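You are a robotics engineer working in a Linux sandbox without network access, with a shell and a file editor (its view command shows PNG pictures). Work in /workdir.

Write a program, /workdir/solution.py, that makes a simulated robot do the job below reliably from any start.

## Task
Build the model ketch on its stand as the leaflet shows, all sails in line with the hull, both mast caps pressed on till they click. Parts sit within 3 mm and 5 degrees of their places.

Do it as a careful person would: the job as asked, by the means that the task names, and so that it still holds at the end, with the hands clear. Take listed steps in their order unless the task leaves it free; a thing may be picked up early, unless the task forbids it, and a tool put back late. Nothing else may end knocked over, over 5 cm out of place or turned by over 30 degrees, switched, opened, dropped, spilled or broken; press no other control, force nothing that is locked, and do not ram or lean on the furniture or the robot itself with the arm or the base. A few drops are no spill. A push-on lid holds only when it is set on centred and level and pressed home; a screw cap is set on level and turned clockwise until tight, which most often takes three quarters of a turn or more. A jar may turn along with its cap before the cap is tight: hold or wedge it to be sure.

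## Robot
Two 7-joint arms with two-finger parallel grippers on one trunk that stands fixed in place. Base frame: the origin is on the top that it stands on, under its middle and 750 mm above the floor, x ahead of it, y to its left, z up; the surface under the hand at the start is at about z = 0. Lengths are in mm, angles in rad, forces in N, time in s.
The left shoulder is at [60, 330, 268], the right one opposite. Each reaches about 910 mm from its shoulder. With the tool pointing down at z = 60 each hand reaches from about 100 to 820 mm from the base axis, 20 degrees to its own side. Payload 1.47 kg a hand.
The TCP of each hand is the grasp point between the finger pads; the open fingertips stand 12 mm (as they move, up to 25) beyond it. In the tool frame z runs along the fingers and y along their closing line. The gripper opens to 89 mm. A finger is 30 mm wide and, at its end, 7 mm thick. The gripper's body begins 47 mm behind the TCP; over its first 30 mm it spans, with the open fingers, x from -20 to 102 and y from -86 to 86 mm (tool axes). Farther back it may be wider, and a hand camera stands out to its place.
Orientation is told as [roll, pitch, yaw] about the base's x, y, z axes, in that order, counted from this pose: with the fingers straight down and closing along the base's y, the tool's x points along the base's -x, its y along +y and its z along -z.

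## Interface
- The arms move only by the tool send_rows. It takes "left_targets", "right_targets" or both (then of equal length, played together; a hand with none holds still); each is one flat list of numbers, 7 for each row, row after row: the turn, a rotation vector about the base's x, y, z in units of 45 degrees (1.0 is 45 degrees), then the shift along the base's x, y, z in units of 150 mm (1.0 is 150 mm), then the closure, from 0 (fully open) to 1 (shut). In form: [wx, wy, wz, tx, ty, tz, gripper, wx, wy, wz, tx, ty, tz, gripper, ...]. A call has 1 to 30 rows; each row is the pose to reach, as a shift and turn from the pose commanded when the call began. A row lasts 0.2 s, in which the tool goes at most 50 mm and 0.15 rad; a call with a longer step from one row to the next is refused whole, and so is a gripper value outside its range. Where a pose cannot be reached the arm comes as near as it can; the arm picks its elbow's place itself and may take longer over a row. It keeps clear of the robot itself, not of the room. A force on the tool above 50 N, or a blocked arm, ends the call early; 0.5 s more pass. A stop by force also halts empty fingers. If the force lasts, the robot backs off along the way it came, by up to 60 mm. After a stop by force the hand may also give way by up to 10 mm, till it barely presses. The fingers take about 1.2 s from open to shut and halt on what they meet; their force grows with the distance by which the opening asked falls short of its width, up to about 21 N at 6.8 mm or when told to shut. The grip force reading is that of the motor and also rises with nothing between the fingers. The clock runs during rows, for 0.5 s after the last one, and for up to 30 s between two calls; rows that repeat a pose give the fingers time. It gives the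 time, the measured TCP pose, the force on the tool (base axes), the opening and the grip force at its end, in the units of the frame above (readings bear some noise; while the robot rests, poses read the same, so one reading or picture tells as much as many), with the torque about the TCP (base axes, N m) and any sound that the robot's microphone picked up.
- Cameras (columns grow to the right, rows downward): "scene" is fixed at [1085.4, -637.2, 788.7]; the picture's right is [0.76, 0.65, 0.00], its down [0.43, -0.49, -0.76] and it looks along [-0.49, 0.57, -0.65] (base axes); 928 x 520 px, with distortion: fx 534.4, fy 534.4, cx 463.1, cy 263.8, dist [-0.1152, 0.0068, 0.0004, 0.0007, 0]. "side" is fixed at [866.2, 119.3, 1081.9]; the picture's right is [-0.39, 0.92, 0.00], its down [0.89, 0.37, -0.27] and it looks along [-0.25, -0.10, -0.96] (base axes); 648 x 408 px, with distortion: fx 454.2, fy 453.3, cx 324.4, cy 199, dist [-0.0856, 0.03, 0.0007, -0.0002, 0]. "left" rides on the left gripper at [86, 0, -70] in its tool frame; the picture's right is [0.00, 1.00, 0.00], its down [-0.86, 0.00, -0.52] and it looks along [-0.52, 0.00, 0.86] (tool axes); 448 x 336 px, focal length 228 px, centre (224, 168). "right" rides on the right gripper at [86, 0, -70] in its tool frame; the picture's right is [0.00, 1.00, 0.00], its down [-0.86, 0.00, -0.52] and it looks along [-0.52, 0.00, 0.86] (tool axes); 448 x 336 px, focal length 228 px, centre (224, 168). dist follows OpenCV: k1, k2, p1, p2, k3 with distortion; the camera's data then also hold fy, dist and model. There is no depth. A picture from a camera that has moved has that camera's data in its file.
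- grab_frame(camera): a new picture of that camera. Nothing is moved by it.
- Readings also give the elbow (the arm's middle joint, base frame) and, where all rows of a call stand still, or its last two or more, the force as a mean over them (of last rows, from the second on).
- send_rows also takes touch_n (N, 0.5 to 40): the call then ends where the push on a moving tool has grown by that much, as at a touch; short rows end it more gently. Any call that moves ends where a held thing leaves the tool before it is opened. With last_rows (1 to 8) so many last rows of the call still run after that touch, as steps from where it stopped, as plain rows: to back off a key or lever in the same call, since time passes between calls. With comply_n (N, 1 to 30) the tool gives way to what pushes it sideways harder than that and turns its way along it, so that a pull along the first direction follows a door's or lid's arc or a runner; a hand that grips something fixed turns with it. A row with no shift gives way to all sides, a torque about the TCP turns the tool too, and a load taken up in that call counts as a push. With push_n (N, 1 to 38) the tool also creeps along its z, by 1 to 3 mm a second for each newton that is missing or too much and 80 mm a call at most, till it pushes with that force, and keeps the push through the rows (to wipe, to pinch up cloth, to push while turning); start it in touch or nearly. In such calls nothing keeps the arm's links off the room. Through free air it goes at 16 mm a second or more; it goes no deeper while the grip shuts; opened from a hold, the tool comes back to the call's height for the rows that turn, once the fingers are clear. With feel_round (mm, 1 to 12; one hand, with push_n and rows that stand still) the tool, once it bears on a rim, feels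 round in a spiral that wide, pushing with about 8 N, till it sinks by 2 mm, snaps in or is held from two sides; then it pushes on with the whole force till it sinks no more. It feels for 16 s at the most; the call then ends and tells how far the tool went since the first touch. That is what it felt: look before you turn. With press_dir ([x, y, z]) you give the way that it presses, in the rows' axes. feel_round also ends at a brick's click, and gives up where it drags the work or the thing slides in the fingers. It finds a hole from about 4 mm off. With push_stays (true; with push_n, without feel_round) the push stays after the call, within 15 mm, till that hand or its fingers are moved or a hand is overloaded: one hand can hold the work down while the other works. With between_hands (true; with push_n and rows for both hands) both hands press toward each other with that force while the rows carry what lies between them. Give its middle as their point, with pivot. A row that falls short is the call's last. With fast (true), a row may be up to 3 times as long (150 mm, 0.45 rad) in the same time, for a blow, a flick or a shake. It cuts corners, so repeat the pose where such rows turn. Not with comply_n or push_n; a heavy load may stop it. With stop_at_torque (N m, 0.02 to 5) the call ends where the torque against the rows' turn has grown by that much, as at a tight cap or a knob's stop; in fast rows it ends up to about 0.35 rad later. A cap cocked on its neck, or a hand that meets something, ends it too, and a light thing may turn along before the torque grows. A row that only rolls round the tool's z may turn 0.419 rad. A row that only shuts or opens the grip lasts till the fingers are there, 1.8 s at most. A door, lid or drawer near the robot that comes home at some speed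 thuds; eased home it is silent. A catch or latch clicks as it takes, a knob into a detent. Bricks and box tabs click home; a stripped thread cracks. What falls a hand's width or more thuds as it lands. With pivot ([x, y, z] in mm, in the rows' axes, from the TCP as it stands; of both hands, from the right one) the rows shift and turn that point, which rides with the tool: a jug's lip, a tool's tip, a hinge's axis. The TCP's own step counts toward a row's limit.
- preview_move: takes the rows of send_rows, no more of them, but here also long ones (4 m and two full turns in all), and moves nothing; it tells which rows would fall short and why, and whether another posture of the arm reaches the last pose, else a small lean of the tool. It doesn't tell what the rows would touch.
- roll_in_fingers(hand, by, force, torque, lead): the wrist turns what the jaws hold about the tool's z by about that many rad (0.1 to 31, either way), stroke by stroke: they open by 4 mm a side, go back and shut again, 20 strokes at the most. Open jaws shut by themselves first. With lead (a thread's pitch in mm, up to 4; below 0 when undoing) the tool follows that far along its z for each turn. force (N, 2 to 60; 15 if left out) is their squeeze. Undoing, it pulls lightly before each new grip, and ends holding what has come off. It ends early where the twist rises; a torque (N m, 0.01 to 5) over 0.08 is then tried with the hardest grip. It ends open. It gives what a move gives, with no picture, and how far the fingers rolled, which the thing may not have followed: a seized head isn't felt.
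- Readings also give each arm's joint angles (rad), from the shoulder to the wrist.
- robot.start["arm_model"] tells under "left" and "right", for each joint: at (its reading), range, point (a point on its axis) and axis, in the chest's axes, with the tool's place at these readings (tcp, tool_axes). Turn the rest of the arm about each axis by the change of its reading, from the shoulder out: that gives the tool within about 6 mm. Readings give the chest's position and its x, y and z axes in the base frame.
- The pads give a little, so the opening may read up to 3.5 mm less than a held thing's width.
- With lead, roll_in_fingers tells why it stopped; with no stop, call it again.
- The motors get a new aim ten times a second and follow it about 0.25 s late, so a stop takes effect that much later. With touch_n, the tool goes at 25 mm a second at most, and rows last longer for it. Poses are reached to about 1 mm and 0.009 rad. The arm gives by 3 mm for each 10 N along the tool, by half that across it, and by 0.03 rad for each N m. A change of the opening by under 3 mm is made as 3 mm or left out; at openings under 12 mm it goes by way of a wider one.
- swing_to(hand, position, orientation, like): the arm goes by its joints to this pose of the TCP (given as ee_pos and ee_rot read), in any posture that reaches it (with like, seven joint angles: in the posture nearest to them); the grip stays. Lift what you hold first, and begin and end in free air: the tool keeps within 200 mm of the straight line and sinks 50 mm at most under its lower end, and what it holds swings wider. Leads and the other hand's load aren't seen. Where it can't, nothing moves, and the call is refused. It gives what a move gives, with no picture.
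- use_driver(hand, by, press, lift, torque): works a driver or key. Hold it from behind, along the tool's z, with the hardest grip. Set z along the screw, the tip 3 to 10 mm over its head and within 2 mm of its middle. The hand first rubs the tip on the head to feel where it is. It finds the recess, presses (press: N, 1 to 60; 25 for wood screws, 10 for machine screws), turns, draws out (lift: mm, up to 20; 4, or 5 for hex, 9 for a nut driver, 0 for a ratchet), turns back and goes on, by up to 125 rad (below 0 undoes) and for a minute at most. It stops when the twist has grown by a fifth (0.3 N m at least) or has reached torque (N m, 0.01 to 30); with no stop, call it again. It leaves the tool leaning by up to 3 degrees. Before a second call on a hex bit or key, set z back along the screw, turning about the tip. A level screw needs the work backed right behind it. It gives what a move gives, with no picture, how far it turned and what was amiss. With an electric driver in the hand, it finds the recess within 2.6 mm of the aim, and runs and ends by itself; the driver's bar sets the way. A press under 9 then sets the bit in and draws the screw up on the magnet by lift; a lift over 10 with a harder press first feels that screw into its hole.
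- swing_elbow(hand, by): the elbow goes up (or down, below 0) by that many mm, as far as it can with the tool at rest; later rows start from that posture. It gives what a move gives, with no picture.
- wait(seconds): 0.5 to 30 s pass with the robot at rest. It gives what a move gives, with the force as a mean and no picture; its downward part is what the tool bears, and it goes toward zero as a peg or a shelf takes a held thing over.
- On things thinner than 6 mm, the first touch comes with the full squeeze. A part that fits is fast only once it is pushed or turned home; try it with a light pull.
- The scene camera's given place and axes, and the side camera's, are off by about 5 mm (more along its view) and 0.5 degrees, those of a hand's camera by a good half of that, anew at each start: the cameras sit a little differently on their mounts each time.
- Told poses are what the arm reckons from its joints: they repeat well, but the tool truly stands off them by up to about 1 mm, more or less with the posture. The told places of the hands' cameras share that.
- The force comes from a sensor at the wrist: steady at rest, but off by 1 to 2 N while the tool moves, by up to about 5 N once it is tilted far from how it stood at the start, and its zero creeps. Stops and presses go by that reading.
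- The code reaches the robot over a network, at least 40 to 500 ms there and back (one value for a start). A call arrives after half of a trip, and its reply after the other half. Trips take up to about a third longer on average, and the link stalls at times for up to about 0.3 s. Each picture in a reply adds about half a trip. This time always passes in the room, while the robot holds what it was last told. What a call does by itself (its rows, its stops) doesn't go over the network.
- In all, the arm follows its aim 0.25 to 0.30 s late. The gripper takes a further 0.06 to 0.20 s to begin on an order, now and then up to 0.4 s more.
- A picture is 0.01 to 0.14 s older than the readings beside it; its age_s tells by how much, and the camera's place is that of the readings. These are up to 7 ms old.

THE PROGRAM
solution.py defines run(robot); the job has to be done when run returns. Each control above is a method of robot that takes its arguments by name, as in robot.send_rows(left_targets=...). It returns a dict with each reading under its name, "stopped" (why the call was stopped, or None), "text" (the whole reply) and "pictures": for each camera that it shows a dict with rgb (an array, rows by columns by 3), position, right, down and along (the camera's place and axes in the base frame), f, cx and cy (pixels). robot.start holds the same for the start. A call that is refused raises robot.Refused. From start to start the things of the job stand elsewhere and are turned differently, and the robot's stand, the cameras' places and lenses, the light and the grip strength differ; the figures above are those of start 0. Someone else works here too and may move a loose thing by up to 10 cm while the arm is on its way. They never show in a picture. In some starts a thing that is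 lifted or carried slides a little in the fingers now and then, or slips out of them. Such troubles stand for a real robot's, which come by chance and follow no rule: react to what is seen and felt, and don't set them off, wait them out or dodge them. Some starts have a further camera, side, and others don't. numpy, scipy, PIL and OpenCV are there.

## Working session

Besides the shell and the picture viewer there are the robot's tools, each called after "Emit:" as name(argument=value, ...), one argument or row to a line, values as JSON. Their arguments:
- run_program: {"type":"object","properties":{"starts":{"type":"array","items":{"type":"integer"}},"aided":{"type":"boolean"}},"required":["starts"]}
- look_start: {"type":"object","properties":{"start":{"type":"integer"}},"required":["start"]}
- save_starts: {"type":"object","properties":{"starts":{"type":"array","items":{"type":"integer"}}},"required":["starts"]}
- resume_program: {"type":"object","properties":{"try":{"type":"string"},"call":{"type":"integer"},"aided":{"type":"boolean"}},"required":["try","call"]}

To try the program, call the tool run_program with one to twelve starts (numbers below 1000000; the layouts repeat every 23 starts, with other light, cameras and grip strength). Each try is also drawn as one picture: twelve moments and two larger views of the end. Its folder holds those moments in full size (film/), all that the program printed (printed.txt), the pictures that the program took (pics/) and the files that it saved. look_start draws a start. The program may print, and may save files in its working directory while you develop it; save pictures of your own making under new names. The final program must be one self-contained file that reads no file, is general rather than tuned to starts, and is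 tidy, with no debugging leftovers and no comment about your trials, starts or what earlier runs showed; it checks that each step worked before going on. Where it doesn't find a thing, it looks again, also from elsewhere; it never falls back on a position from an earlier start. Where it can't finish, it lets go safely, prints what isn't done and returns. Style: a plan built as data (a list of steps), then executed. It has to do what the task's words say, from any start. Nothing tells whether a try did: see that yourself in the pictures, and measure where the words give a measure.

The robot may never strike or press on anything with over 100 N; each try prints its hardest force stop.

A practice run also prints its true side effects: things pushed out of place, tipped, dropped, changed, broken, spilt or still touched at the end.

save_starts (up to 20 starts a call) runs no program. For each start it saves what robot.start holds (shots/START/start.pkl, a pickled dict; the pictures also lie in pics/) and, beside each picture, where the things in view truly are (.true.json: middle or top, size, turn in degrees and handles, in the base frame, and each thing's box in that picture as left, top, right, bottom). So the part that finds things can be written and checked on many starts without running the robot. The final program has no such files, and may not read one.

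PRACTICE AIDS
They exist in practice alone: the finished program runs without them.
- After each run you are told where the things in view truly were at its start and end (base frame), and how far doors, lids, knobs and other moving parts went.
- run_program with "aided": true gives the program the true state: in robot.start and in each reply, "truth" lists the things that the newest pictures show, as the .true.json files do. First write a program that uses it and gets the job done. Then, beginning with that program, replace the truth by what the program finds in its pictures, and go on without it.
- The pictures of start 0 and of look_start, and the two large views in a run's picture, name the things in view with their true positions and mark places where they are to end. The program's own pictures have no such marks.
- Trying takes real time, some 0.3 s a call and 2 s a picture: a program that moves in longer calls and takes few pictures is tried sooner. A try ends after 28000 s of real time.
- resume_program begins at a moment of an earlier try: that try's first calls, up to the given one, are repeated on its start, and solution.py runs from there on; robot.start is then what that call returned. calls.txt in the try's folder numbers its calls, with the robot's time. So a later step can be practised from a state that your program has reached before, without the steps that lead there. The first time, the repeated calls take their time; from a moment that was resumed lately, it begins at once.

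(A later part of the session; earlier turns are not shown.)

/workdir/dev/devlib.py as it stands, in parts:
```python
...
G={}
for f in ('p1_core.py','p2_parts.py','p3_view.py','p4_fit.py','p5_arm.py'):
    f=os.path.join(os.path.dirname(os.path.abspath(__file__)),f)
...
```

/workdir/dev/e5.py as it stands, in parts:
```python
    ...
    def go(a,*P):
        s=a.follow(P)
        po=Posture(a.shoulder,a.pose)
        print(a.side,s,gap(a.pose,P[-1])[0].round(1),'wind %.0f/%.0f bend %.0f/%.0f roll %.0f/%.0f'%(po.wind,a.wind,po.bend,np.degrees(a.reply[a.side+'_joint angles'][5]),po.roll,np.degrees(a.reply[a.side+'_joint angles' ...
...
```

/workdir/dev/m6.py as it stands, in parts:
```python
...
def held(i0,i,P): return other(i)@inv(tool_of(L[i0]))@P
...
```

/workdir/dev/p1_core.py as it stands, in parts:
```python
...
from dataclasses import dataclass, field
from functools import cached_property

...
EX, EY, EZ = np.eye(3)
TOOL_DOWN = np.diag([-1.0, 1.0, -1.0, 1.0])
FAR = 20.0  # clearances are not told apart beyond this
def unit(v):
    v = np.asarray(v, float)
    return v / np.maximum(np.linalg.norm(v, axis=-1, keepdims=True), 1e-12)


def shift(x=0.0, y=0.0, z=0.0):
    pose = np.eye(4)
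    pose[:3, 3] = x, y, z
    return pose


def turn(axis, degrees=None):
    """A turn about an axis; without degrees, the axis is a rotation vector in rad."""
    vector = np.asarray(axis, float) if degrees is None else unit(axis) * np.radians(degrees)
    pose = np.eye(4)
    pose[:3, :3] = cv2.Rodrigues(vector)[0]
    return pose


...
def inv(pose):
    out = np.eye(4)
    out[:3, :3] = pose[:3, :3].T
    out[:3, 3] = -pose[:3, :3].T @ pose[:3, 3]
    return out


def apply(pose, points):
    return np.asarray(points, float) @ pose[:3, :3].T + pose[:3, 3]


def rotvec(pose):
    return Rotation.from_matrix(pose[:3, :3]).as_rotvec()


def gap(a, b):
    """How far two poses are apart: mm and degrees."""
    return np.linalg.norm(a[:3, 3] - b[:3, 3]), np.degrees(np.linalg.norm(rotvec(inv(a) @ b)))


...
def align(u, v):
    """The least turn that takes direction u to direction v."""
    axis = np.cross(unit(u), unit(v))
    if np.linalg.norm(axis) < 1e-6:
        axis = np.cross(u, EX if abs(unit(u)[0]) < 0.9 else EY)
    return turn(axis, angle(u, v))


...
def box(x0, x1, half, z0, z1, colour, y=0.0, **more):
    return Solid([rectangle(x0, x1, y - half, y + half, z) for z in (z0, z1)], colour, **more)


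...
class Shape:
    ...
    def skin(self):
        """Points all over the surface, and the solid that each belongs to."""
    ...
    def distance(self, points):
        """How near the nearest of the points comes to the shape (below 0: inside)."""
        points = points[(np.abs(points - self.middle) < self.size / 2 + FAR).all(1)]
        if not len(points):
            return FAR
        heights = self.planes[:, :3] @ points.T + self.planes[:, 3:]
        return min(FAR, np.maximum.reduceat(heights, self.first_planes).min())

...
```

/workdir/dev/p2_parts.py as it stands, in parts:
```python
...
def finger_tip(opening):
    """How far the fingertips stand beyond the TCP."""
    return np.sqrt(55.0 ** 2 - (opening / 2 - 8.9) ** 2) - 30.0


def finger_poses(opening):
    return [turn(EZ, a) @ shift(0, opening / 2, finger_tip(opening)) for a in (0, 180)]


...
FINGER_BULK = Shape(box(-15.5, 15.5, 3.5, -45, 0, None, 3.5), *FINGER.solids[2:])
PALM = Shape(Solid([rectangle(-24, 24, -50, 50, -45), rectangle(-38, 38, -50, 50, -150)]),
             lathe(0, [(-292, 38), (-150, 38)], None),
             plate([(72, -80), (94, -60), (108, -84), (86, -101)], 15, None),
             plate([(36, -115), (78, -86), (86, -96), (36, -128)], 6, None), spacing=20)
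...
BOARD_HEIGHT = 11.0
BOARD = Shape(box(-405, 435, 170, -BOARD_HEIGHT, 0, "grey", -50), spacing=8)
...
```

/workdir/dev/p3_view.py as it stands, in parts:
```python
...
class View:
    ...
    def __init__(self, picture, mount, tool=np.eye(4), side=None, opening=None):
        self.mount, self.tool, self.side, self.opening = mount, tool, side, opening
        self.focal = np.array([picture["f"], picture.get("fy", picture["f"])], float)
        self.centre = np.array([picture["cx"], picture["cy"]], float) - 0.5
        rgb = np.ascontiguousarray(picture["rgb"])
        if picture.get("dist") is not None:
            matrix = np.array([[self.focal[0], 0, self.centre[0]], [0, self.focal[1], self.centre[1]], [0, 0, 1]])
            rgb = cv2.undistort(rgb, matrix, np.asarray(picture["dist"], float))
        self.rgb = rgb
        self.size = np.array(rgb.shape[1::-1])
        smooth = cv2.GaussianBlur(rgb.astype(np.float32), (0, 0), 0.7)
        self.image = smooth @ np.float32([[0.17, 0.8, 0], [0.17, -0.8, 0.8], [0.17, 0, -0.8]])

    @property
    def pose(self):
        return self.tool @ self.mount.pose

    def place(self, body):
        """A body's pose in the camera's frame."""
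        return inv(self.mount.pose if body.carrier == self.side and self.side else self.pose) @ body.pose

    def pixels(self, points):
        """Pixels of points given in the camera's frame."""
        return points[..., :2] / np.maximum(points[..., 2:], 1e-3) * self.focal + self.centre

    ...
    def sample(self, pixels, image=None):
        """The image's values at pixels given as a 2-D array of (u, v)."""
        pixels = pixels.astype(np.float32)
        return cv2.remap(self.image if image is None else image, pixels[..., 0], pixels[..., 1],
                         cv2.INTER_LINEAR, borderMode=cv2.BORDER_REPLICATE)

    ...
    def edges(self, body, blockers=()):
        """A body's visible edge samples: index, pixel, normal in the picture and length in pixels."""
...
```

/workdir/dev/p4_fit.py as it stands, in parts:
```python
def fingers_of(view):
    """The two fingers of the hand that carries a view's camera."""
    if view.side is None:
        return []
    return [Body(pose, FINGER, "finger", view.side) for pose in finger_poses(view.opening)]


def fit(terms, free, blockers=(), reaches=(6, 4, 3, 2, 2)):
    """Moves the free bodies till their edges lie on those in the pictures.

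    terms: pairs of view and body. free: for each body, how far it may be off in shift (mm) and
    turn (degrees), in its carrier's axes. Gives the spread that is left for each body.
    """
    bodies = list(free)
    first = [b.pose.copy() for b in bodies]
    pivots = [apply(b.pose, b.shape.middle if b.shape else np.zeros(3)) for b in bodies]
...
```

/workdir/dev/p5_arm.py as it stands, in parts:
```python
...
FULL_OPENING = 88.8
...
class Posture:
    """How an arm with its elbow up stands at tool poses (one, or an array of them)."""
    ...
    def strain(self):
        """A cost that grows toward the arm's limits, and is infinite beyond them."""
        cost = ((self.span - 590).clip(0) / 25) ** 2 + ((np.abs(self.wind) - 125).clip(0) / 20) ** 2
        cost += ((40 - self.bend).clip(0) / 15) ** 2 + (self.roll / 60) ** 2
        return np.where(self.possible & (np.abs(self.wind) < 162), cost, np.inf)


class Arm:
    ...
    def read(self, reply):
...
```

View /workdir/v/a.png

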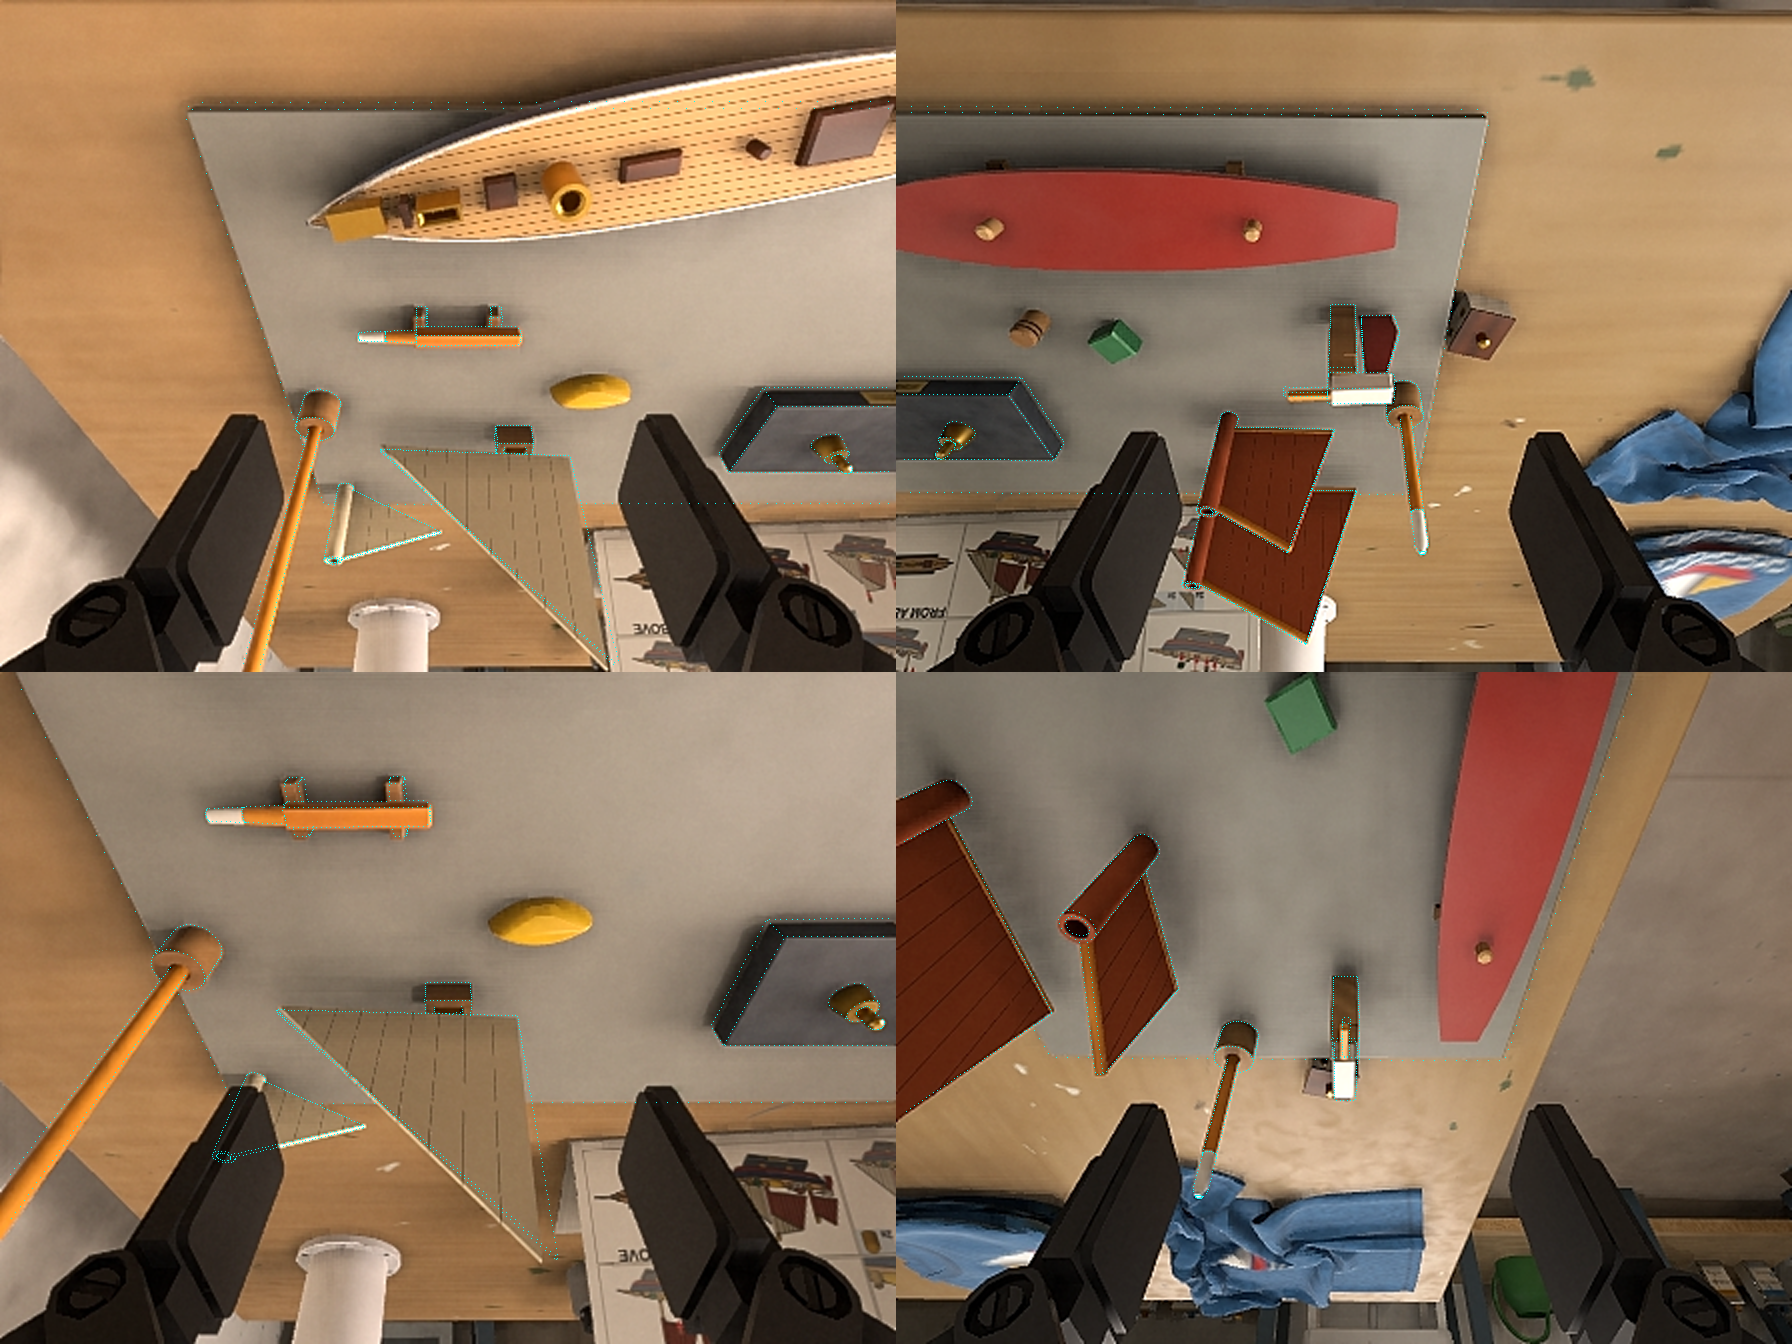

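```bash
cd /workdir/dev && df -h /workdir | tail -1; du -sh ../runs/009_start0; ls ../runs/009_start0/pics | head -8; cat ../runs/009_start0/pics/$(ls ../runs/009_start0/pics | grep json | grep -v true | sed -n 6p); head -8 ../runs/009_start0/calls.txt; python3 - <<'E'
s=open('p3_view.py').read()
s=s.replace('''        self.image = smooth @ np.float32([[0.17, 0.8, 0], [0.17, -0.8, 0.8], [0.17, 0, -0.8]])
''','''        self.image = smooth @ np.float32([[0.17, 0.8, 0], [0.17, -0.8, 0.8], [0.17, 0, -0.8]])
        self.grains = {}
''')
s+='''
    def grain(self, blur):
        """The direction of the edges at each pixel, as the cosine and sine of twice its angle; 0 where there are none."""
        if blur not in self.grains:
            du, dv = (cv2.Sobel(self.image, cv2.CV_32F, k, 1 - k, scale=1 / 8) for k in (1, 0))
            uu, vv, uv = (du * du).sum(2), (dv * dv).sum(2), (du * dv).sum(2)
            grain = np.dstack([uu - vv, 2 * uv]) / (cv2.dilate(uu + vv, np.ones((3, 3))) + 1.5)[..., None]
            self.grains[blur] = cv2.GaussianBlur(grain, (0, 0), blur) * max(1, 0.8 * blur) if blur else grain
        return self.grains[blur]

    def support(self, body, shifts, blockers, blur):
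        """The length (pixels) of a body's outline that lies on edges, for each shift of it, and its whole length."""
        index, _, normals, lengths = self.edges(body, [*blockers, *fingers_of(self)] if body.name != "finger" else [])
        if not len(index):
            return np.zeros(len(shifts)), 0.0
        whole, skip = lengths.sum(), 1 + len(index) // 250 if len(shifts) > 1 else 1
        index, normals, lengths = index[::skip], normals[::skip], lengths[::skip]
        place = self.place(body)
        moves = shifts @ (place[:3, :3] @ body.pose[:3, :3].T).T
        pixels = self.pixels(np.float32(apply(place, body.shape.points[index])) + np.float32(moves)[:, None])
        wanted = np.c_[normals[:, 0] ** 2 - normals[:, 1] ** 2, 2 * normals.prod(1)] * lengths[:, None]
        return self.sample(pixels, self.grain(blur)).reshape(len(shifts), -1) @ wanted.ravel() * whole / lengths.sum(), whole
'''
open('p3_view.py','w').write(s)
s=open('p4_fit.py').read()
s=s.replace('''def fit(terms''','''STILL = np.zeros((1, 3))


def grid(reach, step):
    """Shifts that fill a box."""
    axes = [np.arange(-int(r / step), int(r / step) + 1) * step for r in reach]
    return np.stack(np.meshgrid(*axes), -1).reshape(-1, 3)


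def agreement(terms, blockers=(), shifts=STILL, blur=0):
    """The share of the bodies' outlines that lies on edges in their views, for each shift of the bodies."""
    found = [view.support(body, shifts, blockers, blur) for view, body in terms]
    return sum(f[0] for f in found) / (sum(f[1] for f in found) + 25)


def fit(terms''')
open('p4_fit.py','w').write(s)
s=open('p5_arm.py').read()
s=s.replace('''    @property
    def possible(self):
        return (self.span < 636) & (self.span > 230) & (self.bend > 15) & (self.bend < 165) & (self.roll < 100)
''','''    def possible(self, slack=0):
        return ((self.span < 636 + slack) & (self.span > 230 - slack) & (self.bend > 18 - slack) & (self.bend < 160 + slack)
                & (self.roll < 95 + slack))
''').replace("self.possible & ","self.possible() & ")
open('p5_arm.py','w').write(s)
E
cat > p6_plan.py <<'E'


# ---------------------------------------------------------------- planning

class Setback(Exception):
    """Something did not go as planned; it may be worth another try."""


def ground(tray, points):
    """The height of the board or the table under points."""
    on_board = (np.abs(apply(inv(tray), points) - BOARD.middle)[..., :2] < BOARD.size[:2] / 2).all(-1)
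    return tray[2, 3] - BOARD_HEIGHT * ~on_board


def finger_corners(opening):
    return np.concatenate([apply(pose, FINGER_BULK.corners) for pose in finger_poses(opening)])


class Room:
    """What stands in the way: the skins of bodies, the board, the table and the wall beside it."""

    def __init__(self, tray, bodies):
        self.tray = tray
        rim = apply(tray, np.concatenate([np.linspace(a, b, 280) for a, b in zip(BOARD.corners[4:], BOARD.corners[[5, 6, 7, 4]])]))
        points = np.concatenate([rim] + [apply(body.pose, body.shape.skin[0]) for body in bodies])
        self.points = points[np.argsort(points[:, 2])]
        self.tall = self.points[self.points[:, 2] > 60][::6]

    def near(self, corners):
        low, high = corners.min(0) - FAR, corners.max(0) + FAR
        points = self.points[np.searchsorted(self.points[:, 2], low[2]):]
        points = points[(points[:, 0] > low[0]) & (points[:, 0] < high[0])]
        return points[(points[:, 1] > low[1]) & (points[:, 1] < high[1]) & (points[:, 2] < high[2])]

    def bounds(self, corners):
        return min((corners[:, 2] - ground(self.tray, corners)).min(), WALL - (corners[:, 1] - self.tray[1, 3]).max())

    def clearance(self, pose, shape):
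        corners = apply(pose, shape.corners)
        return min(self.bounds(corners), shape.distance(apply(inv(pose), self.near(corners))))

    def hand_clearance(self, tool, opening):
        corners = apply(tool, np.r_[finger_corners(opening), PALM.corners])
        return min(self.bounds(corners), hand_distance(apply(inv(tool), self.near(corners)), opening))

    def arm_clearance(self, shoulder, tools):
        posture = Posture(shoulder, tools)
        least = FAR
        joints = (np.broadcast_to(shoulder, posture.hub.shape), posture.elbow, posture.wrist, posture.hub)
        for starts, ends, radius in zip(joints, joints[1:], (60, 52, 42)):
            for a, b in zip(starts, ends):
                points = self.tall[np.searchsorted(self.tall[:, 2], min(a[2], b[2]) - radius - FAR):] - a
                if len(points):
                    along = (points @ (b - a) / ((b - a) @ (b - a))).clip(0, 1)
                    least = min(least, np.linalg.norm(points - along[:, None] * (b - a), axis=1).min() - radius)
        return least


def hand_distance(points, opening):
    """How near points, given in the tool's frame, come to the hand. The palm is given a wider berth."""
    folded = np.c_[points[:, 0], np.abs(points[:, 1]) - opening / 2, points[:, 2] - finger_tip(opening)]
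    return min(FINGER_BULK.distance(folded), PALM.distance(points) - 2)


def leg(shoulder, start, end, wind):
    """Poses on a straight line, with the last joint turning evenly so that it never passes its stop."""
    winds = Posture(shoulder, np.array([start, end])).wind
    winds[0] += 360 * np.round((wind - winds[0]) / 360)
    lean = align(start[:3, 2], end[:3, 2])
    count = int(max(gap(start, end)[0] / 18, abs(winds[1] - winds[0]) / 6, gap(start, end)[1] / 6)) + 1
    shares = np.arange(1, count + 1) / count
    poses = np.array([turn(rotvec(lean) * s) @ start for s in shares])
    poses[:, :3, 3] = start[:3, 3] + (end[:3, 3] - start[:3, 3]) * shares[:, None]
    rolls = winds[0] + (winds[1] - winds[0]) * shares - Posture(shoulder, poses).wind
    return [pose @ turn(EZ, roll) for pose, roll in zip(poses, rolls)], winds[1]


def route(arm, goal, room, opening):
    """A free way for the hand and what it holds, as a list of legs; None if there is none."""
    def clearance(pose):
        load = room.clearance(pose @ arm.held.pose, arm.held.shape) if arm.held else FAR
        return min(load, room.hand_clearance(pose, opening))

    def raised(pose, height):
        pose = shift(z=max(0, height - pose[2, 3])) @ pose
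        inward = unit((arm.shoulder - pose[:3, 3]) * (1, 1, 0))
        for _ in range(15):
            if Posture(arm.shoulder, pose).span < 632:
                break
            pose = shift(*10 * inward) @ pose
        return pose

    def detours():
        yield []
        for height in range(int(min(arm.pose[2, 3], goal[2, 3])) + 40, 520, 40):
            yield [raised(arm.pose, height), raised(goal, height)]
        dice = np.random.default_rng(0)
        for _ in range(150):
            height, aside = dice.uniform(200, 480), dice.normal(0, 60, (2, 3)) * (1, 1, 0)
            yield [raised(shift(*move) @ pose, height) for move, pose in zip(aside, (arm.pose, goal))]

    ends = [(pose, clearance(pose)) for pose in (arm.pose, goal)]
    links = min(5, room.arm_clearance(arm.shoulder, np.array([arm.pose, goal]))) - 1
    for vias in detours():
        legs, last, wind = [], arm.pose, arm.wind
        for stop in [*vias, goal]:
            if max(gap(last, stop)) > 0.01 or stop is goal:
                poses, wind = leg(arm.shoulder, last, stop, wind)
                legs.append(poses)
                last = stop
        poses = np.concatenate(legs)
        if not Posture(arm.shoulder, poses[2:]).possible(8).all() or room.arm_clearance(arm.shoulder, poses[::2]) < links:
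            continue
        if all(clearance(pose) >= min(15, *(c - 1 + 0.15 * gap(pose, end)[0] for end, c in ends)) for pose in poses):
            return legs
    return None


def stack(function, values):
    return np.array([function(value) for value in values])


@cache
def grasps_of(kind):
    """Every way to hold a part: the tool's pose in the part's frame, the pinch and a cost."""
    found = []
    for pinch in kind.pinches:
        frame = shift(*pinch.point) @ align(EY, pinch.across) @ TOOL_DOWN
        for flip, lean, skew in itertools.product((0, 180), np.arange(-150, 151, 7.5), kind.skews):
            turned = frame @ turn(EZ, flip) @ turn(EY, lean) @ turn(EX, skew)
            for depth, offset in itertools.product((16, 12, 9, 7, 5.5, 4, 3), (0, -5, 5, -10, 10)):
                bite = depth - pinch.width / 2 * abs(np.sin(np.radians(skew)))
                if bite >= 3:
                    cost = pinch.cost + abs(skew) / 3 + (offset / 8) ** 2 + (max(0, 13 - bite) / 5) ** 2
                    found.append((turned @ shift(offset, 0, depth - finger_tip(pinch.width)), pinch, cost))
    poses, pinches, costs = zip(*found)
    return np.array(poses), pinches, np.array(costs)


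@dataclass
class Transfer:
    """How one arm takes a part from where it is to where it is to go."""
    arm: Arm
    pinch: Pinch
    grasp: np.ndarray  # the tool in the part's frame
    first: np.ndarray  # the like pose of the part that is taken as its own, from its present one
    last: np.ndarray  # the like pose that it is brought to, from the goal
    opening: float
    cost: float


class Station:
    """One end of a transfer: the costs of holding a part at a pose with each grasp and each like turn."""

    def __init__(self, arm, room, kind, pose, travel, grasps, widths, spares):
        self.arm, self.room, self.kind, self.pose, self.travel = arm, room, kind, pose, travel
        self.grasps, self.widths, self.spares = grasps, widths, spares
        self.turns = stack(lambda k: turn(EZ, 360 * k / kind.symmetry), range(kind.symmetry))
        self.costs = np.full((len(grasps), len(self.turns)), np.inf)
        self.openings = {}
        for k, like in enumerate(self.turns):
            tools = pose @ like @ grasps
            tilt = np.degrees(np.arccos(-tools[:, 2, 2].clip(-1, 1)))
            tips = (tools[:, 2, 3] + tools[:, 2, 2] * finger_tip(widths) - 15.5 * np.abs(tools[:, 2, 0])
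                    - np.abs(tools[:, 2, 1]) * widths / 2)
            good = np.flatnonzero((tilt < 70) & (tips > room.tray[2, 3] - BOARD_HEIGHT + 0.8))
            drawn = tools[good]
            drawn[:, :3, 3] += travel
            strain = np.maximum(Posture(arm.shoulder, tools[good]).strain, Posture(arm.shoulder, drawn).strain)
            self.costs[good, k] = strain + (tilt[good] / 35) ** 2

    def examine(self, g, k):
        """Adds to a cost what it lacks for want of room. Tells whether that was still to do."""
        if (g, k) in self.openings:
            return False
        tool, width = self.pose @ self.turns[k] @ self.grasps[g], self.widths[g]
        backs = [tool @ shift(z=-back) for back in (0, 15, 35, BACK_OFF)]
        draws = [shift(*self.travel * s) @ tool for s in np.linspace(0, 1, int(np.linalg.norm(self.travel) / 20) + 2)[1:]]
        extra, self.openings[g, k] = np.inf, None
        for spare, cost in self.spares:
            opening, least = min(FULL_OPENING, max(14, width + spare)), FAR
            for pose, jaws in [(p, opening) for p in backs] + [(p, width) for p in draws]:
                least = min(least, self.room.hand_clearance(pose, jaws))
                if least < 0.8:
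                    break
            if least >= 0.8 and cost + (max(0, 4 - least) / 2.2) ** 2 < extra:
                extra, self.openings[g, k] = cost + (max(0, 4 - least) / 2.2) ** 2, opening
        if extra < np.inf:
            poses = np.array(backs + draws)
            links = self.room.arm_clearance(self.arm.shoulder, poses)
            extra += ((FAR - links) / 15) ** 2 if links > 0 and Posture(self.arm.shoulder, poses).possible().all() else np.inf
        self.costs[g, k] += extra
        return True


BACK_OFF = 60.0
WALL = 740.0
TAKING, LEAVING = ((18, 0), (9, 1)), ((9, 0),)


def drawing(kind, pose, distance):
    """The shift that takes a part at a pose out of its seat."""
    return -pose[:3, :3] @ kind.way * distance


def plan_transfer(arm, room, kind, pose, lift, goal, entry, limit=np.inf):
    """The cheapest way for an arm to bring a part from a pose to a goal; None if there is none below the limit."""
    grasps, pinches, costs = grasps_of(kind)
    widths, costs, checked = np.array([pinch.width for pinch in pinches]), costs.copy(), set()
    take = Station(arm, room, kind, pose, EZ * lift, grasps, widths, TAKING)
    leave = Station(arm, room, kind, goal, entry, grasps, widths, LEAVING)
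    totals = costs + take.costs.min(1) + leave.costs.min(1)
    for _ in range(6000):
        g = totals.argmin()
        i, j = take.costs[g].argmin(), leave.costs[g].argmin()
        if totals[g] >= limit:
            break
        if g not in checked:
            checked.add(g)
            own = apply(inv(grasps[g]), kind.shape.skin[0])
            if hand_distance(own, widths[g] + 6) < 1:
                costs[g] = np.inf
        elif not (take.examine(g, i) or leave.examine(g, j)):
            return Transfer(arm, pinches[g], grasps[g], take.turns[i], leave.turns[j], take.openings[g, i], totals[g])
        totals[g] = costs[g] + take.costs[g].min() + leave.costs[g].min()
    return None


def viewpoints(arm, target, distance, earlier):
    """Tool poses that aim the camera at a point, with their costs; directions taken earlier are shunned."""
    choices = list(itertools.product(range(0, 360, 30), (-15, 0, 15, 30, 45), (1, 1.3, 1.7, 2.2)))
    poses = stack(lambda c: turn(EZ, c[0]) @ turn(EY, c[1]) @ TOOL_DOWN, choices)
    cameras, scales = poses @ arm.mount.pose, np.array(choices)[:, 2]
    poses[:, :3, 3] = target - cameras[:, :3, 2] * distance * scales[:, None] - cameras[:, :3, 3]
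    posture = Posture(arm.shoulder, poses)
    costs = posture.strain + 4 * (scales - 1) + np.abs(posture.wind - arm.wind) / 150 + 3 * (1 + cameras[:, 2, 2])
    costs += np.linalg.norm(poses[:, :3, 3] - arm.pose[:3, 3], axis=1) / 300
    for eye in earlier:
        costs += 6 * (1 - np.degrees(np.arccos((cameras[:, :3, 2] @ unit(target - eye)).clip(-1, 1))) / 45).clip(0)
    return poses, costs
E
sed -i 's/from functools import cached_property/from functools import cache, cached_property/' p1_core.py; sed -i "s/'p5_arm.py')/'p5_arm.py','p6_plan.py','p7_find.py','p8_job.py')/" devlib.py; python3 --version
```

```text
/dev/vda        252G  1.8G   80G   3% /
26M	../runs/009_start0
000_left.json
000_left.png
000_right.json
000_right.png
000_scene.json
000_scene.png
000_side.json
000_side.png
{"position": [499.4, -198.6, 244.6], "right": [-1.0, 0.0022, 0.0006], "down": [0.0022, 0.8564, 0.5162], "along": [0.0006, 0.5162, -0.8564], "f": 228.1, "cx": 224.0, "cy": 168.0, "age_s": 0.055}1 3.4 s send_rows
2 7.1 s send_rows
3 11.4 s send_rows
4 13.5 s send_rows
5 13.8 s grab_frame
6 15.4 s send_rows
7 16.7 s send_rows
8 17.1 s grab_frame
Python 3.13.15
```

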